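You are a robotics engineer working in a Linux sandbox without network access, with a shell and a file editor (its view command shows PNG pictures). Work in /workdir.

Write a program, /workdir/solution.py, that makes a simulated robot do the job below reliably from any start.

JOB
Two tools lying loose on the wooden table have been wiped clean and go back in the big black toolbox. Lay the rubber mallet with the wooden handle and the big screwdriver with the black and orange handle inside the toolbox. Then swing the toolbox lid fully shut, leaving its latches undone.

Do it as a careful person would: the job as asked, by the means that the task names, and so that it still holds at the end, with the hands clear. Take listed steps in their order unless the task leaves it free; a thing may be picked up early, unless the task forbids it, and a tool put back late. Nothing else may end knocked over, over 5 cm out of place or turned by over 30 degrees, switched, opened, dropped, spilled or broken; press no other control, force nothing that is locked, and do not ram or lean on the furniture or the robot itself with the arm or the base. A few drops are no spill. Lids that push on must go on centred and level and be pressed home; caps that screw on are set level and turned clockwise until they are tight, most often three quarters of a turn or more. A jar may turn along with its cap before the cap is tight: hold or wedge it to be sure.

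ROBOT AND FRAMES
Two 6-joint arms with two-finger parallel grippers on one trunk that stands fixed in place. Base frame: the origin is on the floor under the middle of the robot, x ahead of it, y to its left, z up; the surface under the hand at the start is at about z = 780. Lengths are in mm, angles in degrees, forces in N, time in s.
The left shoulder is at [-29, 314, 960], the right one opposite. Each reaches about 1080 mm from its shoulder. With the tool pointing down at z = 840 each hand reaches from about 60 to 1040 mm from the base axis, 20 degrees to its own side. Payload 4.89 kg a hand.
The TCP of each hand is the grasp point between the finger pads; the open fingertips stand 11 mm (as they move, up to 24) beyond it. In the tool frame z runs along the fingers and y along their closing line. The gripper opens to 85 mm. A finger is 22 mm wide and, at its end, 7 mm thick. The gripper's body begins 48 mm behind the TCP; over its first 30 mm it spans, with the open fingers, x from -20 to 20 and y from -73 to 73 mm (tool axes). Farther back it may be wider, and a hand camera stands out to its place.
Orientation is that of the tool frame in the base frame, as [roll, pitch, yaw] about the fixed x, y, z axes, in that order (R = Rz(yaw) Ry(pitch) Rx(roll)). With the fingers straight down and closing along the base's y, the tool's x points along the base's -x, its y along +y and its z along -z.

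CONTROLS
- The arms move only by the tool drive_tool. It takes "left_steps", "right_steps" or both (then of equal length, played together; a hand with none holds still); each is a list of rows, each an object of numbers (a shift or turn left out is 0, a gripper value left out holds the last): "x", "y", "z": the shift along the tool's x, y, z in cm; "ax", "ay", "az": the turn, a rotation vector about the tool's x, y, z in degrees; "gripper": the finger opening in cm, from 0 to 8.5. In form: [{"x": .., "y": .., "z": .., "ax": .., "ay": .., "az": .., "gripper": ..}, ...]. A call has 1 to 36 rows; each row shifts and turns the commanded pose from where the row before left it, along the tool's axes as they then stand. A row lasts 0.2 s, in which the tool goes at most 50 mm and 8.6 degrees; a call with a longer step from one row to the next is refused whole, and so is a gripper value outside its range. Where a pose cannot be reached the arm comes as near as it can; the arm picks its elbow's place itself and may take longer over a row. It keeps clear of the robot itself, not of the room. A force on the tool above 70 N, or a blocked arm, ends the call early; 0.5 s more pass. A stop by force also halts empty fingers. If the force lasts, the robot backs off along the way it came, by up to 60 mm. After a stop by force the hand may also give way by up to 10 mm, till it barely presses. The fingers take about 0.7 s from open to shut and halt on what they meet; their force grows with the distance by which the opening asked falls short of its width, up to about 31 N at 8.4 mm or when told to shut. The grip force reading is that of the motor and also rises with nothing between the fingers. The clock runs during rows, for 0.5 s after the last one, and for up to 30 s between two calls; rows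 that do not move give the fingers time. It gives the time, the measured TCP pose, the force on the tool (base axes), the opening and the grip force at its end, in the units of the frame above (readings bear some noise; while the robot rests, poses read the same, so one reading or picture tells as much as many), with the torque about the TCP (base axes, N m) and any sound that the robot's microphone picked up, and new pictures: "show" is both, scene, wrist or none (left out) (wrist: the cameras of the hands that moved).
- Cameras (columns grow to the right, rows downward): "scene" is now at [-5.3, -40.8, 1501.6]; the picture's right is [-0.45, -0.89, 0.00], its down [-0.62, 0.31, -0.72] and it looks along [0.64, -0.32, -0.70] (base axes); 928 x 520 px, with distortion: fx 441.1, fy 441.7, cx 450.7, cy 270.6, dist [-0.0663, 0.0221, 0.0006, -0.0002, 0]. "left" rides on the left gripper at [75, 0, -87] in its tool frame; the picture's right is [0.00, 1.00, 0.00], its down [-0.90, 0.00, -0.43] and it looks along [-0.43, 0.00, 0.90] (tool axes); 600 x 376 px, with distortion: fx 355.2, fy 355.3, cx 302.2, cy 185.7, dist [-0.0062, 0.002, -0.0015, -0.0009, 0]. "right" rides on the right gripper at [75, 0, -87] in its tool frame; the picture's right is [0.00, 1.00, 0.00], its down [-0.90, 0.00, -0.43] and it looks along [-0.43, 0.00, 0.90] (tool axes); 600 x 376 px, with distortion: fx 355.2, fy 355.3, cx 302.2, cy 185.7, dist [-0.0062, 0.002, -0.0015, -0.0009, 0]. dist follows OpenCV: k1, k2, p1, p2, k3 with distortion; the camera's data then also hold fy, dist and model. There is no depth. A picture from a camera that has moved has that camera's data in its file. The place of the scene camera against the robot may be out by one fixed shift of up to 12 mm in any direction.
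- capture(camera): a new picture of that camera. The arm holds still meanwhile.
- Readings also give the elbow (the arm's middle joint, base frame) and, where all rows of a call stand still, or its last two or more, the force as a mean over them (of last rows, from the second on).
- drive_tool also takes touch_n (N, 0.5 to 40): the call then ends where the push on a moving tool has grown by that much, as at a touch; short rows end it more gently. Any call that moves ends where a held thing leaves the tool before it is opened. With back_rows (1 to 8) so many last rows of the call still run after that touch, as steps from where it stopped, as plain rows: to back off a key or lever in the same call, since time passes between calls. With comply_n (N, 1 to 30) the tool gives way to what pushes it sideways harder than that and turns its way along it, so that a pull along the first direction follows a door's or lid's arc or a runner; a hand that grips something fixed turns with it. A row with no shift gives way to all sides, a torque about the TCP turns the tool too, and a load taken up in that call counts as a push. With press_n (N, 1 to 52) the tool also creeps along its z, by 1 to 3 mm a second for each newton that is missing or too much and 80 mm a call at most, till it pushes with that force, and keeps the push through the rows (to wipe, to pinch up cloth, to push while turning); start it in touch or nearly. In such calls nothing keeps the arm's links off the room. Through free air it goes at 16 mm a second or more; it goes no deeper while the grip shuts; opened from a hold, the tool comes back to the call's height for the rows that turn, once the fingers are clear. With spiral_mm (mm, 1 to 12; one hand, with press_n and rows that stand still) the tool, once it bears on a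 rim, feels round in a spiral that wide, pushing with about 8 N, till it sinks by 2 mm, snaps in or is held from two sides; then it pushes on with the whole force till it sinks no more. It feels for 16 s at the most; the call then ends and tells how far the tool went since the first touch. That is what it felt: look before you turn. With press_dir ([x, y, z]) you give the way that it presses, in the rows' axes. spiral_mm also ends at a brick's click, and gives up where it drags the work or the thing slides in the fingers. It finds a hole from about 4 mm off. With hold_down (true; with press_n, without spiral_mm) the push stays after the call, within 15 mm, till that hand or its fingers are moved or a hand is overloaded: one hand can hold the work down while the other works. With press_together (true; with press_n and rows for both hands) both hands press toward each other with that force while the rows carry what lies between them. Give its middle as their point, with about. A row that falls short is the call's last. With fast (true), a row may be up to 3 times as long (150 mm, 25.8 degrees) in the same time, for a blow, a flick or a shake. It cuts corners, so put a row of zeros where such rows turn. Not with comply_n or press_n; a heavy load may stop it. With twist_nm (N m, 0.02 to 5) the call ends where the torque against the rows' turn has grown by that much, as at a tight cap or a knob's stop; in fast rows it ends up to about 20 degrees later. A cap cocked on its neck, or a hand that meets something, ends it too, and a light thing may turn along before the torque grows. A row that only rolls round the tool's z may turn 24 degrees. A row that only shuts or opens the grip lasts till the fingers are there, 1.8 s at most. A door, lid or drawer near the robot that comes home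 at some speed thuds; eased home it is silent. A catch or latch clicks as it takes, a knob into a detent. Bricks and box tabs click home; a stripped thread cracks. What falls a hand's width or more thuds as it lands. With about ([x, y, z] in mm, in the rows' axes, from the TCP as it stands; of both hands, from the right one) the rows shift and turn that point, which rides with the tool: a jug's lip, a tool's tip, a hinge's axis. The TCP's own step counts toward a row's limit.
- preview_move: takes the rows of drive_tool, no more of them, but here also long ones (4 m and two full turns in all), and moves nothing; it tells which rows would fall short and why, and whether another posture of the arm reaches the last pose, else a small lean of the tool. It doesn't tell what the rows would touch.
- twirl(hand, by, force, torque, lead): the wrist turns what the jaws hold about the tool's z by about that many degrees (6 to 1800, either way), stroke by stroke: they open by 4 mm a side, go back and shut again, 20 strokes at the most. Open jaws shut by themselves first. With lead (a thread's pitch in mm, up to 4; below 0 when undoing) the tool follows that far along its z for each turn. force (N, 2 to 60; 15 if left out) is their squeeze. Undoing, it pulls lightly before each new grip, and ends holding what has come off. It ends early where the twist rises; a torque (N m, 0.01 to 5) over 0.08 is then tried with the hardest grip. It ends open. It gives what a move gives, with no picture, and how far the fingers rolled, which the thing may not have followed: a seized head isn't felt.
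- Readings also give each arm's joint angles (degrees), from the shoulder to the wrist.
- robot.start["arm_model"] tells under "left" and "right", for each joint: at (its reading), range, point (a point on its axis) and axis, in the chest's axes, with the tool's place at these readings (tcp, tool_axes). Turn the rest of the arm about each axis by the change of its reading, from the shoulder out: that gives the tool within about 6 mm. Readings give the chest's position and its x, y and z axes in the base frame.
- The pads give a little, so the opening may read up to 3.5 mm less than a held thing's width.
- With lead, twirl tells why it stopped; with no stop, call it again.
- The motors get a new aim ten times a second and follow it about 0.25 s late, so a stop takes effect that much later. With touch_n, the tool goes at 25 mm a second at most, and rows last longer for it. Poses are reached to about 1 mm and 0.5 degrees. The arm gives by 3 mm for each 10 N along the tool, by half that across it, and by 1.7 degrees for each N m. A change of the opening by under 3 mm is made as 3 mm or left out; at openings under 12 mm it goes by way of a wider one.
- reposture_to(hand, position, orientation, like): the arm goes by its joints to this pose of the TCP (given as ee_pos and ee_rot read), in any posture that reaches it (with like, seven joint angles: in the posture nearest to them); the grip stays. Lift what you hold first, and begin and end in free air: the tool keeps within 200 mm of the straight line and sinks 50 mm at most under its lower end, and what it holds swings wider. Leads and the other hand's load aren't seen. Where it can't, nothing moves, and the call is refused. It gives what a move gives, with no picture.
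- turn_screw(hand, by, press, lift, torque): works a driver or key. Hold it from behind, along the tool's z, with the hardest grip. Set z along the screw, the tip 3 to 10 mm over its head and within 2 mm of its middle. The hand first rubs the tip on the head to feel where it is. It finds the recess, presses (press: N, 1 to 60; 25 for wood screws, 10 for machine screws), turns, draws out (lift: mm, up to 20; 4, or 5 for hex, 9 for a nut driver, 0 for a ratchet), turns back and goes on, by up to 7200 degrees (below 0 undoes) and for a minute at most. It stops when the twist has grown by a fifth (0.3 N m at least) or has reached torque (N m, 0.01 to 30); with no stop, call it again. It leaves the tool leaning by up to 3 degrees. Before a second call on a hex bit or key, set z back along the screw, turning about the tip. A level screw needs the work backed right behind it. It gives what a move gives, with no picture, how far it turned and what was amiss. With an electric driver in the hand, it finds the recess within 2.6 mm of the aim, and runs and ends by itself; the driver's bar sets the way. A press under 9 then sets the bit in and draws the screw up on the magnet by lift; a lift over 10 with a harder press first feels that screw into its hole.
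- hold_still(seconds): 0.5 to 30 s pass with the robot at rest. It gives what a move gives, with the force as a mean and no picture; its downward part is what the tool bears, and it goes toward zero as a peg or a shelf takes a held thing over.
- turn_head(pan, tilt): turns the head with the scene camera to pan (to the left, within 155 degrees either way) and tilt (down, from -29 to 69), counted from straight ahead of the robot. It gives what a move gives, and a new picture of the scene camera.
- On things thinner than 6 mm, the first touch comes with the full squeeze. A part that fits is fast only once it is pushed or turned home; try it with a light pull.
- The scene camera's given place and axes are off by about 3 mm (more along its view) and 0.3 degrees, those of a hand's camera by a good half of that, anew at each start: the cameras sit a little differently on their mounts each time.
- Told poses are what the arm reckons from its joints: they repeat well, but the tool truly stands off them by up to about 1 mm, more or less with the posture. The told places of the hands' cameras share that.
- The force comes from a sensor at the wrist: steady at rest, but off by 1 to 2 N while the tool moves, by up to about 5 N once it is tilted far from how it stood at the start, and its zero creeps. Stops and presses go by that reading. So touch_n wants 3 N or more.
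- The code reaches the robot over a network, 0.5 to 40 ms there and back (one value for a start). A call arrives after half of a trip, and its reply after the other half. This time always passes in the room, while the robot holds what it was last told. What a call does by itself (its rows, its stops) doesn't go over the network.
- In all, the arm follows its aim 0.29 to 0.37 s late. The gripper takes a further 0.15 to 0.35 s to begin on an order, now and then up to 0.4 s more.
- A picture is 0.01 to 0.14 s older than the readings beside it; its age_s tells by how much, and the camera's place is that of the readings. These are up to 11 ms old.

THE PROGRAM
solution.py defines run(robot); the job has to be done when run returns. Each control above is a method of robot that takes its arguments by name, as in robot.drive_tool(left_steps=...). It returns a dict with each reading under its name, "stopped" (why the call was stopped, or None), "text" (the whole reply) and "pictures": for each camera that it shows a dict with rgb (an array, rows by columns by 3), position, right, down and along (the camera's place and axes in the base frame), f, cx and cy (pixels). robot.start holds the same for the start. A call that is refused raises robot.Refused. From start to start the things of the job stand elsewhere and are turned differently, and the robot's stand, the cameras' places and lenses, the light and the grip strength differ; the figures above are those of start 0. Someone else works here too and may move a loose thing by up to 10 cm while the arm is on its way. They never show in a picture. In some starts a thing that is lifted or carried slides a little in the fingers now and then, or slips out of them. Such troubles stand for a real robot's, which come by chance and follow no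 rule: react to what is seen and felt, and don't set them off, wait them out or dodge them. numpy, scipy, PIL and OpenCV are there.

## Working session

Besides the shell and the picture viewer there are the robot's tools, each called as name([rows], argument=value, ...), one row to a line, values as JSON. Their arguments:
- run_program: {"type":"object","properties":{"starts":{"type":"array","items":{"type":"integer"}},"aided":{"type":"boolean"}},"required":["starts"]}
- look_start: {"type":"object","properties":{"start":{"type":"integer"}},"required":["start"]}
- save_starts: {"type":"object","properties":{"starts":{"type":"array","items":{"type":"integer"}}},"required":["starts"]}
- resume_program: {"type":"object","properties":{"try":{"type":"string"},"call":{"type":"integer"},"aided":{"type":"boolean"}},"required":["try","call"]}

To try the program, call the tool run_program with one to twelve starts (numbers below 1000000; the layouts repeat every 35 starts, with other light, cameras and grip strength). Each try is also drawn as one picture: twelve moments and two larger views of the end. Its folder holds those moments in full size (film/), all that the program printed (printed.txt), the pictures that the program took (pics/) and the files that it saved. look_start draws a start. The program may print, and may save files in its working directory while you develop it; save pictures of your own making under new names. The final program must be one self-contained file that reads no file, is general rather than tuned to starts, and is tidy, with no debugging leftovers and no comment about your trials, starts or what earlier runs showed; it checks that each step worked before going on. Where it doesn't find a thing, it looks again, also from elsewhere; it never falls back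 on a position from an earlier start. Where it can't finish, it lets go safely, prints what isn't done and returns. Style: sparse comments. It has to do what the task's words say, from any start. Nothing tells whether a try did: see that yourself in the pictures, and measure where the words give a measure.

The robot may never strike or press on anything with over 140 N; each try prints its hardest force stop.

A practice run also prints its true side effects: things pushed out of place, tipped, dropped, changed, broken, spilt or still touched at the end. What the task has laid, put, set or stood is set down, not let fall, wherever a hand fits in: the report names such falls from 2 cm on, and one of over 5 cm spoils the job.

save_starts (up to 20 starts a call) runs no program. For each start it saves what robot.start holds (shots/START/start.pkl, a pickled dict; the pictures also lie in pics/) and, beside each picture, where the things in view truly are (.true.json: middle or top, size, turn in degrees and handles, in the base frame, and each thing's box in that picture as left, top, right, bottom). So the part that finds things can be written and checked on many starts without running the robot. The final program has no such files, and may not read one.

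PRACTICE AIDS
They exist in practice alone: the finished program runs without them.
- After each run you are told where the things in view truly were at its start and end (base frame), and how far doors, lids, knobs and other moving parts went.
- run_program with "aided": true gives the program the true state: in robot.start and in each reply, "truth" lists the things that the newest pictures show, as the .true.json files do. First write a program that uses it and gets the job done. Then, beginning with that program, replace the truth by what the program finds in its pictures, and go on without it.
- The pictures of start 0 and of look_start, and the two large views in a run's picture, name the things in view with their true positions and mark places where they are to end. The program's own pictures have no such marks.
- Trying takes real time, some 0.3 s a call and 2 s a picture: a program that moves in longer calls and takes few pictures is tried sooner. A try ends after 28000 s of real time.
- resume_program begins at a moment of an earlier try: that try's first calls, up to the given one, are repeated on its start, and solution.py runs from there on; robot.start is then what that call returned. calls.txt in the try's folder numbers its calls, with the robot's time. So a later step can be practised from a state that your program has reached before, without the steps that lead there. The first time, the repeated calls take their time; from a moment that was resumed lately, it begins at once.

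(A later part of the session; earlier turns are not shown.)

```bash
cd /workdir && python3 - <<'E'
from PIL import Image
def sheet(run, names, out):
    ims=[Image.open(f'runs/{run}/pics/{n}.png').convert('RGB').resize((600,376)) for n in names]
    W=Image.new('RGB',(1800,376*((len(ims)+2)//3)))
    for i,m in enumerate(ims): W.paste(m,(600*(i%3),376*(i//3)))
    W.save(out)
sheet('014_start26',['031_right','053_right','054_right'],'dev/v26.png')
sheet('014_start28',['005_right','007_right','010_right','015_right','019_right','030_right','049_right','072_right','073_right'],'dev/v28.png')
E
cat solution.py | sed -n 560,1036p
```

```text
        done = 0.0
        while done < length:
            part = min(length - done, 32.0)
            speeds = np.array([min(1, (i + 1) / 3, (count - i) / 3) for count in [int(np.ceil(part)) + 2]
                               for i in range(count)])
            rows = []
            for q, Q in zip(*at(done + part * np.cumsum(speeds) / speeds.sum())):
                shift, spin = R.T @ (q - p) / 10, Rotation.from_matrix(R.T @ Q).as_rotvec(degrees=True)
                rows.append(dict(zip(("x", "y", "z", "ax", "ay", "az"), map(float, [*shift, *spin]))))
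                p, R = q, Q
            stopped = self.drive(hand, rows, **options)
            if stopped:
                return stopped
            done += part + 1e-9
        return None

    def set_opening(self, hand, opening):
        self.drive(hand, [{"gripper": opening / 10}])

    def is_at(self, hand, pose, tolerance=5.0):
        p, R = self.pose(hand)
        return (np.linalg.norm(p - pose[0]) < tolerance
                and Rotation.from_matrix(R.T @ pose[1]).magnitude() < np.radians(3))

    def retrace(self, hand, poses):
        """Goes back to the first of the poses from wherever along them the hand has stopped."""
        p, R = self.pose(hand)
        misses = []
        for leg in zip(poses, poses[1:]):
            at, length = interpolate(leg, 5, 2)
            P, axes = at(np.linspace(0, length, int(length) + 2))
            misses.append((np.linalg.norm(P - p, axis=1) + 100 * np.linalg.norm(axes - R, axis=(1, 2))).min())
        return self.follow(hand, poses[int(np.argmin(misses))::-1], step=15)

    def rise(self, hand):
        """Draws the hand up and out from between things, as far as there is room."""
        pose, opening = self.pose(hand), self.opening(hand)
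        need = min(0, self.room(hand, [pose, pose], opening) - 3)
        for height in (200, 120, 70, CLEAR):
            way = [above(pose, CLEAR), above(pose, height)]
            if self.room(hand, [pose] + way, opening) >= need:
                return self.follow(hand, way, step=22)

    def travel(self, hand, pose, headroom=150):
        """Takes the empty hand to the pose; tells whether it got there."""
        if self.room(hand, [pose, pose], self.opening(hand)) < 0:
            return False
        for _ in range(3):
            if self.is_at(hand, pose, 3.0):
                break
            start = self.pose(hand)
            lowest = min(start[0][2], pose[0][2]) - TABLE - 35
            poses = self.route(hand, start, pose, self.opening(hand), headroom=min(headroom, lowest))
            if poses is None and start[0][2] > RIM + 200:
                break
            if poses is None or self.follow(hand, poses, 45.0, 8.0):
                self.rise(hand)
        return self.is_at(hand, pose)


HEAD_MAST = rod((-70, 0, 900), (-50, 0, 1520), 8, 85)


JAW, LET_GO = 56.0, 50.0
HOVER, OVER_RIM = 70.0, 205.0

Grasp = namedtuple("Grasp", "along flip lean roll")
Plan = namedtuple("Plan", "grasp pick carry place goal")


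def hand_at(tool, grasp):
    """The hand's pose round the tool's handle, with the fingertips just off what it lies on."""
    kind = tool.kind
    axes = pointing_down(tool.yaw + grasp.flip, grasp.lean * cos(grasp.flip), grasp.roll)
    corner = 11 * abs(axes[2, 0]) + (JAW / 2 + 5) * abs(axes[2, 1])
    bite = min(kind.bite, (kind.axis_height - 2.5 - corner) / -axes[2, 2])
    return tool.to_base([grasp.along, 0, kind.axis_height]) + axes[:, 2] * (bite - fingertip(kind.width)), axes


def grasps(tool):
    """The ways to take the tool with a sure bite, the plainest first."""
    def cost(g):
        twist = abs(wrap(tool.yaw + g.flip - 180)) / 15
        head_behind_camera = kind is MALLET and g.flip > 0
        return abs(g.lean) + 1.5 * abs(g.roll) + twist + abs(g.along - kind.grips[0]) + 25 * head_behind_camera

    def bite(g):
        p, R = hand_at(tool, g)
        return (p - tool.to_base([g.along, 0, kind.axis_height])) @ R[:, 2] + fingertip(kind.width)

    kind = tool.kind
    options = itertools.product(kind.grips, (0, 180), kind.leans, (0, 6, -6, 11, -11, 18, -18))
    return sorted((g for g in map(Grasp._make, options) if bite(g) > 6), key=cost)


def free_places(kind, box, floor, others):
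    """(cost, place) wherever the tool can lie lengthwise on the box's floor."""
    places = []
    outlines = [Lying(kind, 0, 0, 0, 0).footprint(margin) for margin in (6, 18)]
    for x, y, yaw in grid(np.arange(-180, 181, 10.0), np.arange(-72, 73, 8.0), (0, 180)):
        goal = Lying(kind, *box.to_base([x, y, 0])[:2], box.yaw + yaw, FLOOR)
        under, around = (floor.share_taken(box.to_local(goal.to_base(outline))) for outline in outlines)
        gap = 15 if others is None else min(15, gaps(goal.balls[None], others[None])[0])
        if under < 0.03 and gap > 3:
            places.append((3000 * under + 300 * around - 2 * gap + abs(y - kind.lane) + 0.05 * x, goal))
    return places


class Planner:
    """Finds a grasp on a tool that also suits a free place in the box, and the way between them."""

    def __init__(self, body, tool, goals, others):
        self.body, self.tool, self.goals, self.others = body, tool, goals, others
        self.placings = {}

    def plans(self):
        for grasp in grasps(self.tool):
            pick = hand_at(self.tool, grasp)
            if self.body.room(HAND, [above(pick, HOVER), above(pick, CLEAR), pick], JAW, avoid=self.others) < 0:
                continue
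            balls = self.tool.balls
            load = np.c_[(balls[:, :3] - pick[0]) @ pick[1], balls[:, 3]]
            key = grasp._replace(roll=0) if self.tool.kind.round_handle else grasp
            if key not in self.placings:
                self.placings[key] = self.placing(key, load)
            if self.placings[key]:
                place, goal = self.placings[key]
                carry = self.carry(pick, place, load)
                if carry:
                    yield Plan(grasp, pick, carry, place, goal)

    def placing(self, grasp, load):
        def cost(entry):
            return entry[0] + abs(wrap(entry[1].yaw + grasp.flip - 180)) / 12

        for _, goal in sorted(self.goals, key=cost)[:150]:
            for roll in (0, 8, -8, 14, -14) if self.tool.kind.round_handle else (grasp.roll,):
                place = hand_at(goal, grasp._replace(roll=roll))
                way = [above(place, OVER_RIM), above(place, CLEAR), place]
                if self.body.room(HAND, way, LET_GO, load, self.others) >= 0:
                    return place, goal
        return None

    def carry(self, pick, place, load):
        """Poses from the pick to just above the place, entering the box over its near end."""
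        body, box, width = self.body, self.body.box, self.tool.kind.width
        last = above(place, CLEAR)
        if body.room(HAND, [above(pick, CLEAR), last], width, load, self.others) >= 0:
            return [above(pick, CLEAR), last]
        need = min(0, body.room(HAND, [pick, pick], width, load) - 1)
        end = above(place, OVER_RIM)
        vias = [box.to_base([x, y, 0]) + Z * end[0][2] for x in (-450, -500, -550) for y in (30, 100, 170, -40)]
        lifts = (OVER_RIM,) if self.tool.level == FLOOR else (110, 60, 20)
        for back, lift in itertools.product((0, 70, 140), lifts):
            p, R = above(pick, lift)
            drawn = p - back * box.axes[:, 0]
            way = [above(pick, min(lift, CLEAR)), (p, R), (drawn, R), (drawn + Z * max(0, 110 - lift), R)]
            if body.room(HAND, [pick] + way, width, load) >= need:
                route = body.route(HAND, way[-1], end, width, load, vias, headroom=70)
                if route:
                    return way + route + [last]
        return None


TOOLS = (MALLET, SCREWDRIVER)
REST = {HAND: np.array([290.0, -400, 1345]), IDLE_HAND: np.array([330.0, 450, 1300])}
LOOKOUTS = [(300, -120), (320, -720), (330, 150), (560, -130), (520, -850)]
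FAINT, LIKELY, SURE = 0.4, 0.5, 0.59
HEAD_TURNS = [(-25, 47), (5, 52), (-55, 52), (35, 45)]


def astride(box, angle, depth, slack=6.0):
    """The open hand with the near end of the lid between its fingers, the lower one slack away from it."""
    rim = box.to_base(box.on_lid([-RIM_HALF[0], 230, 0], angle))
    z = box.axes @ turn(Y, 22) @ X
    x = unit(np.cross(z, box.axes @ turn(X, angle) @ Z))
    y = np.cross(z, x)
    return rim - (OPEN / 2 - slack) * y + (depth - fingertip(OPEN)) * z, np.stack([x, y, z], 1)


def look_poses(tool):
    """Poses from which the hand camera sees the whole tool from close by."""
    headings = sorted(tool.yaw + np.array([0, 180]), key=lambda h: abs(wrap(h - 180)))
    if tool.kind is MALLET:
        headings = [tool.yaw, tool.yaw + 180]
    for height, pitch in ((260, 0), (330, 0), (260, 20), (260, -20), (420, 0)):
        for heading in [*headings, tool.yaw + 90, tool.yaw - 90]:
            ahead = turn(Z, heading) @ X * (0.43 * height - 6 * pitch)
            yield np.array([tool.x, tool.y, TABLE + height]) + ahead, pointing_down(heading, pitch)


class Job:
    def __init__(self, robot):
        self.robot, self.body = robot, Body(robot)
        self.last_seen = {}
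        self.floor = self.close_up = None
        self.stowed, self.lid_shut = set(), False

    def view(self, camera=HAND):
        own_balls = np.r_[self.body.balls(HAND), self.body.balls(IDLE_HAND)]
        return View(self.robot.capture(camera=camera)["pictures"][camera], own_balls)

    def head_view(self, pan, tilt):
        self.robot.turn_head(pan=pan, tilt=tilt)
        return self.view("scene")

    def open_hand(self):
        if self.body.opening(HAND) < OPEN - 3:
            self.body.set_opening(HAND, OPEN)

    def stand_back(self):
        headroom = 150 if self.body.box else 430
        for hand in (IDLE_HAND, HAND, IDLE_HAND):
            self.body.travel(hand, (REST[hand], pointing_down()), headroom)
        self.open_hand()

    def over_box(self):
        """A picture from above the box's near end, or None if the hand cannot get there."""
        box = self.body.box
        if self.body.travel(HAND, (box.to_base([-330, 0, RIM + 300]), pointing_down(180 + box.yaw))):
            self.open_hand()
            return self.view()
        return None

    def measure_box(self):
        """Updates the box's place; returns the picture, or None if it shows no open box."""
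        view = self.over_box()
        if view is None:
            return None
        quality, box = refine_box(view, self.body.box)
        if quality < 0.7:
            return None
        self.body.box, self.floor = box, self.floor or Floor(view, box)
        return view

    def find_box(self):
        """Finds the box from afar and measures it; returns the pictures taken from afar."""
        for pan, tilt in HEAD_TURNS:
            self.stand_back()
            views = [self.head_view(pan, tilt), self.view()]
            quality, box = find_box(views[0])
            if quality > 0.35:
                self.body.box = box
                if self.measure_box():
                    return views
        raise GiveUp("the open toolbox was not found")

    def look_in_box(self):
        view = self.measure_box()
        if view is None:
            self.find_box()
            view = self.view()
        return view

    def surveys(self):
        """Fresh pictures of the table, from one place after another."""
        self.stand_back()
        yield [self.view(), self.head_view(*HEAD_TURNS[0])]
        yield [self.look_in_box()]
        for x, y in LOOKOUTS:
            if self.body.travel(HAND, (np.array([x, y, TABLE + 480]), pointing_down())):
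                yield [self.view(), self.view("scene")]
        self.stand_back()
        for pan, tilt in HEAD_TURNS[1:]:
            yield [self.head_view(pan, tilt)]

    def guesses(self, views, kind, least=LIKELY):
        found = [s for view in views for s in sightings(view, kind, self.body.box) if s[0] > least]
        return [tool for _, tool in sorted(found, key=lambda s: -s[0])]

    def inspect(self, tool):
        """The tool as a close look at the place shows it, or None."""
        poses = look_poses(tool)
        for _ in range(4):
            if not any(self.body.travel(HAND, pose) for pose in poses):
                break
            self.open_hand()
            self.close_up = self.view()
            quality, found = (sightings(self.close_up, tool.kind, self.body.box) or [(0, tool)])[0]
            moved = found.shift_from(tool) > 45
            if quality < (LIKELY if moved else FAINT):
                break
            if moved:
                tool, poses = found, look_poses(found)
            elif quality > SURE:
                return found
        return None

    def locate(self, kind):
        hint = self.last_seen.get(kind.name)
        tool = hint and self.inspect(hint)
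        tried, surveys = [], self.surveys()
        while tool is None:
            views = next(surveys, None)
            if views is None:
                raise GiveUp(f"the {kind.name} was not found")
            for guess in self.guesses(views, kind):
                if tool is None and all(guess.shift_from(other) > 45 for other in tried):
                    tried.append(guess)
                    tool = self.inspect(guess)
        self.last_seen[kind.name] = tool
        return tool

    def take(self, tool, pose, watch):
        """Closes the fingers round the tool, unless it has gone from its place or something is in the way."""
        def in_place(least):
            return not watch or likeness(self.close_up, self.view(), tool) > least

        body = self.body
        body.set_opening(HAND, JAW)
        if not body.travel(HAND, above(pose, HOVER)) or not in_place(0.77):
            return False
        body.follow(HAND, [above(pose, CLEAR), pose], step=5, touch_n=8)
        if body.is_at(HAND, pose, 7) and in_place(0.5):
            body.set_opening(HAND, 0)
            if self.holds(tool.kind):
                return True
            body.set_opening(HAND, JAW)
        body.rise(HAND)
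        return False

    def holds(self, kind):
        return abs(self.body.opening(HAND) - kind.width) < 8 and self.body.readings[HAND + "_grasp_force"] > 6

    def lower(self, kind, pose):
        """Lowers the held tool until it bears; tells whether the hand got down to the pose."""
        body = self.body
        body.follow(HAND, [above(pose, -10)], step=4, touch_n=8)
        p, R = body.pose(HAND)
        if self.holds(kind) and p[2] > pose[0][2] + 5:
            # A tool that has sagged in the fingers may rest on one end: press it level.
            body.drive(HAND, [{}] * 12, press_n=14, press_dir=[float(v) for v in -R[2]])
        return body.pose(HAND)[0][2] < pose[0][2] + kind.bite + 6

    def bring(self, kind, plan):
        """Carries the held tool to its place and lets go; if the way is blocked, puts it back where it lay."""
        body = self.body
        legs = ((plan.carry[:1], {"step": 15}), (plan.carry[1:-1], {"step": 32}),
                (plan.carry[-1:], {"step": 8, "touch_n": 10}))
        arrived = not any(body.follow(HAND, poses, **how) or not self.holds(kind) for poses, how in legs if poses)
        laid = arrived and self.lower(kind, plan.place)
        if laid:
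            self.last_seen[kind.name] = plan.goal
        elif self.holds(kind):
            if not body.retrace(HAND, plan.carry):
                self.lower(kind, plan.pick)
            elif self.holds(kind):
                raise Stuck(f"the way is blocked with the {kind.name} in hand")
        else:
            print(f"The {kind.name} slipped out of the fingers.")
            del self.last_seen[kind.name]
        body.set_opening(HAND, LET_GO)
        body.rise(HAND)
        return laid

    def lies_in_box(self, view, kind):
        inside = [tool for tool in self.guesses([view], kind, SURE) if self.body.box.covers(tool.balls[:, :3])]
        if inside:
            self.last_seen[kind.name] = inside[0]
        return bool(inside)

    def choose_plan(self, tool, failed):
        others = [other.balls for name, other in self.last_seen.items() if name != tool.kind.name]
        others = np.concatenate(others) if others else None
        plans = Planner(self.body, tool, free_places(tool.kind, self.body.box, self.floor, others), others).plans()
        plan = next(plans, None)
        if plan and failed.count(plan.grasp) > 1:
            plan = next((p for p in plans if all(p.grasp[:3] != grasp[:3] for grasp in failed)), plan)
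        return plan

    def stow(self, kind):
        laid = kind.name in self.stowed
        self.stowed.discard(kind.name)
        before, failed = None, []
        for _ in range(8):
            tool = self.locate(kind)
            if before is None or tool.shift_from(before) > 6:
                failed = []
            inside = self.body.box.covers(tool.balls[:, :3])
            plan = None if inside and (laid or len(failed) > 2) else self.choose_plan(tool, failed)
            if plan is None:
                if inside:
                    break
                raise GiveUp(f"the {kind.name} lies where the hand cannot take it")
            laid = False
            if self.take(tool, plan.pick, watch=not failed):
                laid = self.bring(kind, plan)
                view = self.look_in_box()
                if laid and self.lies_in_box(view, kind):
                    break
            before, failed = tool, failed + [plan.grasp]
        else:
            raise GiveUp(f"the {kind.name} could not be laid down")
        self.stowed.add(kind.name)

    def swing_lid(self, force):
        """Leads the lid down between the fingers and draws them out just short of shut."""
        body, box = self.body, self.body.box
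        if not body.travel(HAND, astride(box, box.lid, -110)):
            return False
        quality, angle = lid_angle(self.view(), box)
        if quality < 0.4:
            return False
        box.lid = angle
        way_in = [astride(box, angle, depth) for depth in (-110, -25, 40)]
        arc = [astride(box, a, np.interp(a, [8, 70], [15, 40]), np.interp(a, [8, 70], [0, 6]))
               for a in np.linspace(angle, 8, 27)]
        if (body.follow(HAND, way_in[:2]) or body.follow(HAND, way_in[2:], step=5, touch_n=6)
                or body.follow(HAND, arc, step=5, touch_n=force)):
            body.retrace(HAND, way_in + arc)
            return False
        body.follow(HAND, [astride(box, a, depth, 0) for a, depth in ((5, 12), (3.6, 8), (2.7, 3), (2.7, -10))], step=2)
        p, R = body.pose(HAND)
        body.follow(HAND, [(p - 30 * box.axes[:, 0] + 130 * Z, R)])
        return True

    def lid_is_home(self):
        """Feels the height of the lid's top, pressing it lightly where it stands proud."""
        body, box = self.body, self.body.box
        box.lid = 0.0
        top = box.to_base([-265, 55, RIM + LID_DEPTH + fingertip(20)]), pointing_down(180 + box.yaw)
        body.set_opening(HAND, 20)
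        home = False
        if body.travel(HAND, above(top, HOVER)):
            for force in (8, 25):
                if not home and body.follow(HAND, [above(top, -8)], step=4, touch_n=force):
                    home = abs(body.pose(HAND)[0][2] - top[0][2]) < 3.5
            body.rise(HAND)
        return home

    def shut_lid(self):
        for force in (20, 30, 40):
            if self.swing_lid(force) and self.measure_box() is None:
                self.lid_shut = self.lid_is_home()
                return
            self.look_in_box()

    def work(self):
        views = self.find_box()
        for kind in TOOLS:
            for guess in self.guesses(views, kind)[:1]:
                self.last_seen[kind.name] = guess
        missing = TOOLS
        for _ in range(2):
            for kind in missing:
                try:
                    self.stow(kind)
                except GiveUp as trouble:
                    print(f"Trouble: {trouble}.")
            view = self.look_in_box()
            missing = [kind for kind in TOOLS if kind.name not in self.stowed or not self.lies_in_box(view, kind)]
            if not missing:
                break
        if len(self.stowed) == len(TOOLS):
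            self.shut_lid()

    def withdraw(self):
        """Sets down whatever the hand still holds and takes it clear."""
        body = self.body
        if any(self.holds(kind) for kind in TOOLS):
            p, R = body.pose(HAND)
            body.follow(HAND, [(p + Z * (TABLE + 25 - p[2]), R)], step=5, touch_n=8)
            body.set_opening(HAND, LET_GO)
            body.rise(HAND)
        self.stand_back()


def run(robot):
    job = Job(robot)
    for step in (job.work, job.withdraw):
        try:
            step()
        except (GiveUp, Stuck, robot.Refused) as trouble:
            print(f"Trouble: {trouble}.")
    undone = [f"the {kind.name} is not in the toolbox" for kind in TOOLS if kind.name not in job.stowed]
    undone += [] if job.lid_shut else ["the lid is not shut"]
    print("Not done: " + "; ".join(undone) + "." if undone else "Both tools lie in the toolbox and its lid is shut.")
```

View /workdir/dev/v26.png

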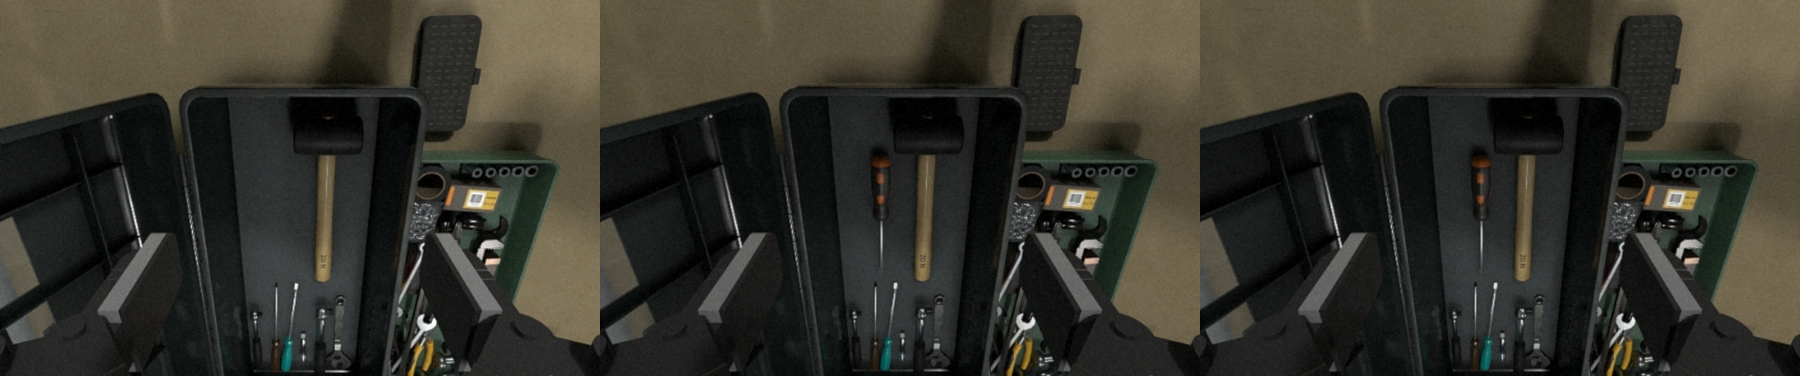

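View /workdir/dev/v28.png

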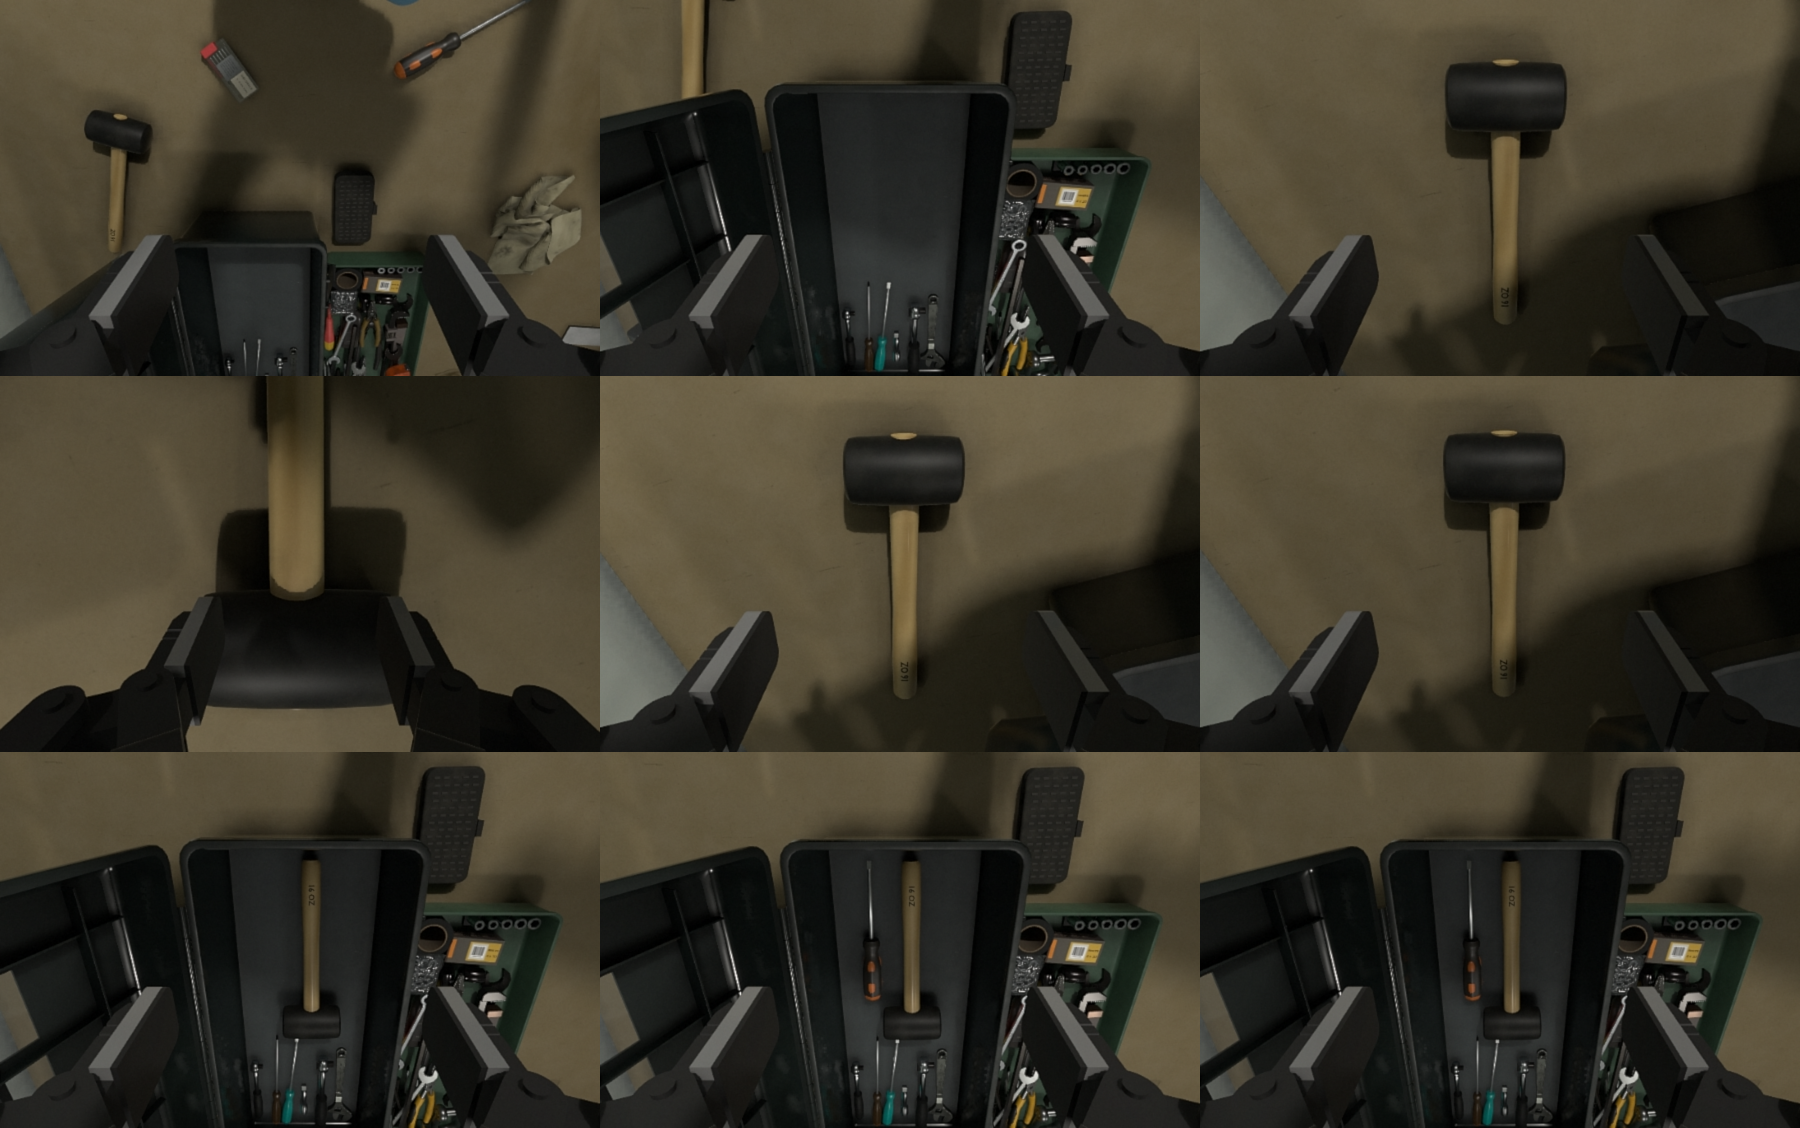

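```bash
cd /workdir && sed -n 1,300p solution.py
```

```text
"""Lays the mallet and the screwdriver in the toolbox, then swings its lid shut."""
import itertools
from collections import namedtuple
from functools import partial

import cv2
import numpy as np
from scipy.ndimage import median_filter
from scipy.spatial.transform import Rotation

# Lengths in mm, angles in degrees, forces in N. A pose is (position, 3x3 axes).
TABLE = 780.0
X, Y, Z = np.eye(3)
OPEN = 85.0
CLEAR = 45.0
HAND, IDLE_HAND = "right", "left"

# Toolbox frame: x along its length, hinge on the -y side, origin under its middle.
FLOOR, RIM = TABLE + 4, TABLE + 151
FLOOR_HALF = np.array([305.0, 114.0])
MOUTH_HALF = np.array([325.0, 129.0])
RIM_HALF = np.array([334.0, 138.0])
HINGE_Y = -145.0
LID_WIDTH, LID_DEPTH, LID_OPEN = 283.0, 72.0, 112.0


class GiveUp(Exception):
    """A step cannot be done."""


class Stuck(Exception):
    """Nothing more can be done."""


def turn(axis, degrees):
    return Rotation.from_rotvec(np.radians(degrees) * np.asarray(axis, float)).as_matrix()


def sin(degrees):
    return np.sin(np.radians(degrees))


def cos(degrees):
    return np.cos(np.radians(degrees))


def wrap(degrees):
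    return (degrees + 180) % 360 - 180


def unit(v):
    return v / np.linalg.norm(v, axis=-1, keepdims=True)


def pointing_down(heading=180.0, pitch=0.0, roll=0.0):
    """Tool axes with the fingers down and the hand camera toward the heading."""
    return turn(Z, heading) @ turn(X, 180 + roll) @ turn(Y, pitch)


def fingertip(opening):
    """How far the fingertips stand beyond the TCP."""
    return np.interp(opening, [20, 35, 50, 65, OPEN], [24.5, 24, 22, 18.5, 11])


def above(pose, height):
    """The pose drawn back along the fingers until they are clear, and raised from there."""
    p, R = pose
    back = min(height, CLEAR)
    return p - back * R[:, 2] + (height - back) * Z, R


def interpolate(poses, step, twist):
    """Positions and axes along a polyline of poses, with the steps counted in units of step or twist."""
    P = np.array([p for p, _ in poses])
    turns = np.array([Rotation.from_matrix(a[1].T @ b[1]).as_rotvec() for a, b in zip(poses, poses[1:])])
    cost = np.maximum(np.linalg.norm(np.diff(P, axis=0), axis=1) / step,
                      np.degrees(np.linalg.norm(turns, axis=1)) / twist) + 1e-6
    ends = np.r_[0, np.cumsum(cost)]

    def at(s):
        i = np.clip(np.searchsorted(ends, s) - 1, 0, len(cost) - 1)
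        f = ((s - ends[i]) / cost[i])[:, None]
        axes = np.array([poses[k][1] for k in i]) @ Rotation.from_rotvec(turns[i] * f).as_matrix()
        return P[i] + f * (P[i + 1] - P[i]), axes

    return at, ends[-1]


def solid_distance(excess):
    """Signed distance to a block, from how far a point lies beyond it along each axis."""
    return np.linalg.norm(np.maximum(excess, 0), axis=-1) + np.minimum(excess.max(-1), 0)


class Toolbox:
    def __init__(self, x, y, yaw, lid=LID_OPEN):
        self.place = np.array([x, y, yaw], float)
        self.origin = np.array([x, y, 0.0])
        self.axes = turn(Z, yaw)
        self.yaw, self.lid = yaw, lid

    def to_base(self, points):
        return np.asarray(points, float) @ self.axes.T + self.origin

    def to_local(self, points):
        return (np.asarray(points, float) - self.origin) @ self.axes

    @staticmethod
    def on_lid(points, angle):
        """Lid coordinates (along the hinge, away from it, out of the lid's top) to the box frame."""
        return np.asarray(points, float) @ turn(X, angle).T + [0, HINGE_Y, RIM]

    def covers(self, points, margin=0.0):
        return bool((np.abs(self.to_local(points)[..., :2]) < MOUTH_HALF - margin).all())

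    def distance(self, points):
        local = self.to_local(points)
        flat, z = np.abs(local[..., :2]), local[..., 2:]
        inner = FLOOR_HALF + (MOUTH_HALF - FLOOR_HALF) * np.clip((z - FLOOR) / (RIM - FLOOR), 0, 1)
        ring = np.maximum(solid_distance(flat - RIM_HALF), (inner - flat).min(-1))
        walls = solid_distance(np.stack([ring, z[..., 0] - RIM], -1))
        half = np.array([RIM_HALF[0], LID_WIDTH / 2, LID_DEPTH / 2])
        in_lid = (local - [0, HINGE_Y, RIM]) @ turn(X, self.lid) - half * [0, 1, 1]
        return np.minimum(walls, solid_distance(np.abs(in_lid) - half))


def hand_balls(opening):
    """The gripper and its camera as balls (x, y, z, radius) in the tool frame."""
    tip, half = fingertip(opening), opening / 2
    balls = [(0, 0, z, 40) for z in (-88, -115, -145, -180)] + [(50, 0, -105, 22), (78, 0, -97, 29)]
    for side in (-1, 1):
        balls += [(x, side * (half + 3), tip - 5, 5) for x in (-7, 7)]
        balls += [(0, side * (half + 4), tip - 25, 12), (0, side * (half + 12), tip - 48, 16),
                  (0, side * (46 + opening / 10), -62, 20), (0, side * 42, -88, 20)]
    return np.array(balls, float)


def beads(a, b, count, radius):
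    centres = a[:, None] + np.linspace(0, 1, count)[:, None] * (b - a)[:, None]
    return np.concatenate([centres, np.full(centres.shape[:2] + (1,), radius)], -1)


def gaps(a, b):
    """Smallest gap between two sets of balls, for each pose."""
    apart = np.linalg.norm(a[:, :, None, :3] - b[:, None, :, :3], axis=-1)
    return (apart - a[:, :, None, 3] - b[:, None, :, 3]).min((1, 2))


class Arm:
    """Closed-form kinematics of one arm in its elbow-up posture; the left is the right's mirror image."""

    def __init__(self, hand, start):
        model = start["arm_model"][hand]
        point, axis = np.array(model["point"]), np.array(model["axis"])
        self.base = point[0] + start["chest position"]
        self.mirror = np.array([1, axis[0][2], 1.0])
        self.limits = np.delete(np.array(model["range"]), 2, axis=0)
        self.upper = np.linalg.norm(np.cross(point[3] - point[1], axis[1]))
        self.fore = np.linalg.norm(np.cross(point[4] - point[3], axis[1]))
        self.offset = abs((point[5] - point[0]) @ axis[1])
        self.wrist = abs((point[6] - point[5]) @ axis[5])
        self.tool = abs((model["tcp"] - point[5]) @ axis[6])

    def solve(self, P, R):
        """Joint angles (nan out of reach) and the balls of the arm's inner and outer links."""
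        def dot(a, b):
            return (a * b).sum(-1)

        tool_x, tool_z = R[:, :, 0] * self.mirror, R[:, :, 2] * self.mirror
        centre = (P - self.base) * self.mirror - self.tool * tool_z
        with np.errstate(invalid="ignore", divide="ignore"):
            pan = np.arctan2(centre[:, 1], centre[:, 0]) - np.arcsin(self.offset / np.hypot(*centre[:, :2].T))
            u = np.stack([np.cos(pan), np.sin(pan), 0 * pan], -1)
            v = np.cross(Z, u)
            link = unit(np.cross(tool_z, v))
            lean = np.arctan2(-link[:, 2], dot(link, u))
            wrist = centre - self.wrist * link - self.offset * v
            out, up = dot(wrist, u), wrist[:, 2]
            bend = np.arccos((out ** 2 + up ** 2 - self.upper ** 2 - self.fore ** 2) / (2 * self.upper * self.fore))
            lift = np.arctan2(out, up) - np.arctan2(self.fore * np.sin(bend), self.upper + self.fore * np.cos(bend))
            spin = np.arctan2(-dot(tool_x, np.cross(tool_z, link)), -dot(tool_x, link))
            joints = np.degrees(np.stack([pan, lift, bend, lift + bend - lean, np.arccos(dot(tool_z, v)), spin], -1))
        elbow = self.upper * (np.sin(lift)[:, None] * u + np.cos(lift)[:, None] * Z)
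        root, side = 0 * u, self.offset * v
        inner = np.concatenate([beads(root - 130 * Z, root + 10 * Z, 4, 64), beads(50 * v, 155 * v, 3, 62),
                                beads(side, side + elbow, 9, 50), beads(elbow + 15 * v, elbow + 145 * v, 3, 58)], 1)
        outer = np.concatenate([beads(elbow, wrist, 10, 39), beads(wrist - 20 * v, wrist + side, 5, 41),
                                beads(wrist + side - 15 * link, centre, 4, 41),
                                beads(centre - 20 * tool_z, centre + 40 * tool_z, 3, 41)], 1)
        for balls in (inner, outer):
            balls[..., :3] = balls[..., :3] * self.mirror + self.base
        return joints, inner, outer

    def within_limits(self, joints):
        with np.errstate(invalid="ignore"):
            inside = ((joints > self.limits[:, 0] + 3) & (joints < self.limits[:, 1] - 3)).all(-1)
            return inside & (joints[:, 2] > 18) & (np.abs(joints[:, 4] - 90) < 75)


def placed(balls, P, R):
    centres = P[:, None] + np.einsum("nij,mj->nmi", R, balls[:, :3])
    return np.concatenate([centres, np.broadcast_to(balls[:, 3:], centres.shape[:2] + (1,))], -1)


# A tool's frame lies on its middle at the level of what it rests on, x toward the head or the tip.
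# grips: places along the handle; leans: tilts of the wrist toward the handle's end; bite: how far the
# fingertips go past the handle's axis; lane: the preferred distance from the box's centre line.
Kind = namedtuple("Kind", "name grips leans round_handle axis_height width bite lane balls outline")


def rod(start, end, count, radius):
    return beads(np.array([start], float), np.array([end], float), count, radius)[0]


MALLET = Kind("mallet", grips=(82.0,), leans=(0, 12, -12, 24, 34), round_handle=False,
              axis_height=27.0, width=28.0, bite=23.0, lane=42.0,
              balls=np.r_[rod((-148, 0, 12), (85, 0, 27), 10, 15), rod((128, -25, 30), (128, 25, 30), 3, 32)],
              outline=((-163, 98, 15), (98, 158, 50)))
SCREWDRIVER = Kind("screwdriver", grips=(-58.0, -76.0), leans=(0, 12, -12, 24, -24, 34, -34), round_handle=True,
                   axis_height=15.5, width=33.0, bite=13.0, lane=-30.0,
                   balls=np.r_[rod((-104, 0, 17), (-14, 0, 13), 5, 17), rod((10, 0, 12), (116, 0, 6), 7, 5)],
                   outline=((-120, 0, 17), (0, 120, 4)))


class Lying(namedtuple("Lying", "kind x y yaw level")):
    """A tool at rest on the table or on the floor of the box."""

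    @property
    def pose(self):
        return np.array([self.x, self.y, self.level]), turn(Z, self.yaw)

    def to_base(self, points):
        origin, axes = self.pose
        return np.asarray(points, float) @ axes.T + origin

    @property
    def balls(self):
        return np.c_[self.to_base(self.kind.balls[:, :3]), self.kind.balls[:, 3]]

    def footprint(self, margin):
        return self.to_base([(s, t, 0) for a, b, half in self.kind.outline
                             for s in np.arange(a - margin, b + margin + 1, 4)
                             for t in np.linspace(-half - margin, half + margin, int(half + margin) // 2 + 1)])

    def shift_from(self, other):
        return np.linalg.norm(self.balls[:, :3] - other.balls[:, :3], axis=1).max()


class View:
    """A picture as log brightness, yellowness and redness, looked up by points in the room."""

    def __init__(self, picture, own_balls):
        self.picture = picture
        self.position = np.array(picture["position"], np.float32)
        self.axes = np.array([picture[k] for k in ("right", "down", "along")], np.float32)
        rgb = cv2.GaussianBlur(picture["rgb"].astype(np.float32), (0, 0), 0.9)
        r, g, b = np.moveaxis(np.log(rgb + 10), -1, 0)
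        self.features = np.dstack([(r + g + b) / 3, r - b, r - g])
        hidden = np.zeros(r.shape, np.uint8)
        globe = unit(np.array([d for d in itertools.product((-1, 0, 1), repeat=3) if any(d)], float))
        for ball in own_balls:
            pixels = np.stack(self.project(ball[:3] + 1.15 * ball[3] * globe), -1)
            if (pixels > -5000).all():
                cv2.fillConvexPoly(hidden, cv2.convexHull(pixels.astype(np.int32)), 1)
        self.features[hidden > 0] = np.nan

    def project(self, points):
        c = self.picture
        k1, k2, p1, p2, k3 = map(float, c["dist"])
        x, y, z = np.moveaxis((np.asarray(points, np.float32) - self.position) @ self.axes.T, -1, 0)
        ahead = z > 5
        z = np.maximum(z, 5)
        x, y = x / z, y / z
        rr = np.minimum(x * x + y * y, 4)
        gain = 1 + rr * (k1 + rr * (k2 + rr * k3))
        x, y = np.clip(x, -4, 4), np.clip(y, -4, 4)
        u = c["cx"] + c["f"] * (x * gain + 2 * p1 * x * y + p2 * (rr + 2 * x * x))
        v = c["cy"] + c["fy"] * (y * gain + 2 * p2 * x * y + p1 * (rr + 2 * y * y))
        return np.where(ahead, u, -9999).astype(np.float32), np.where(ahead, v, -9999).astype(np.float32)

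    def sample(self, points):
        """Features at a 2-D array of points; nan where the picture does not show them."""
        return cv2.remap(self.features, *self.project(points), cv2.INTER_LINEAR,
                         borderMode=cv2.BORDER_CONSTANT, borderValue=(np.nan,) * 3)


# An edge of a model runs a radius away from its points, as the camera sees it, give or take its slack.
# Of its contrasts, which weight the features just inside minus those just outside, the best one counts.
Edge = namedtuple("Edge", "points outward depth contrasts radius slack", defaults=(0.0, 0.0))
WOOD = [(1.6, 2.0, 0)]
BLACK = [(-1.6, -2.0, 0)]
RUBBER = [(-0.3, -3.0, 0)]
ORANGE = [(0, 0, 3.0)]
STEEL = [(2.0, -3.0, 0), (-1.2, -3.0, 0)]
LIGHTER = [(3.0, 0, 0)]
DARKER = [(-2.0, 0, 0)]
GREYER = [(0, -4.0, 0)]


def edge(start, end, count, outward, *rest):
    return Edge(np.linspace(start, end, count), outward, *rest)
```

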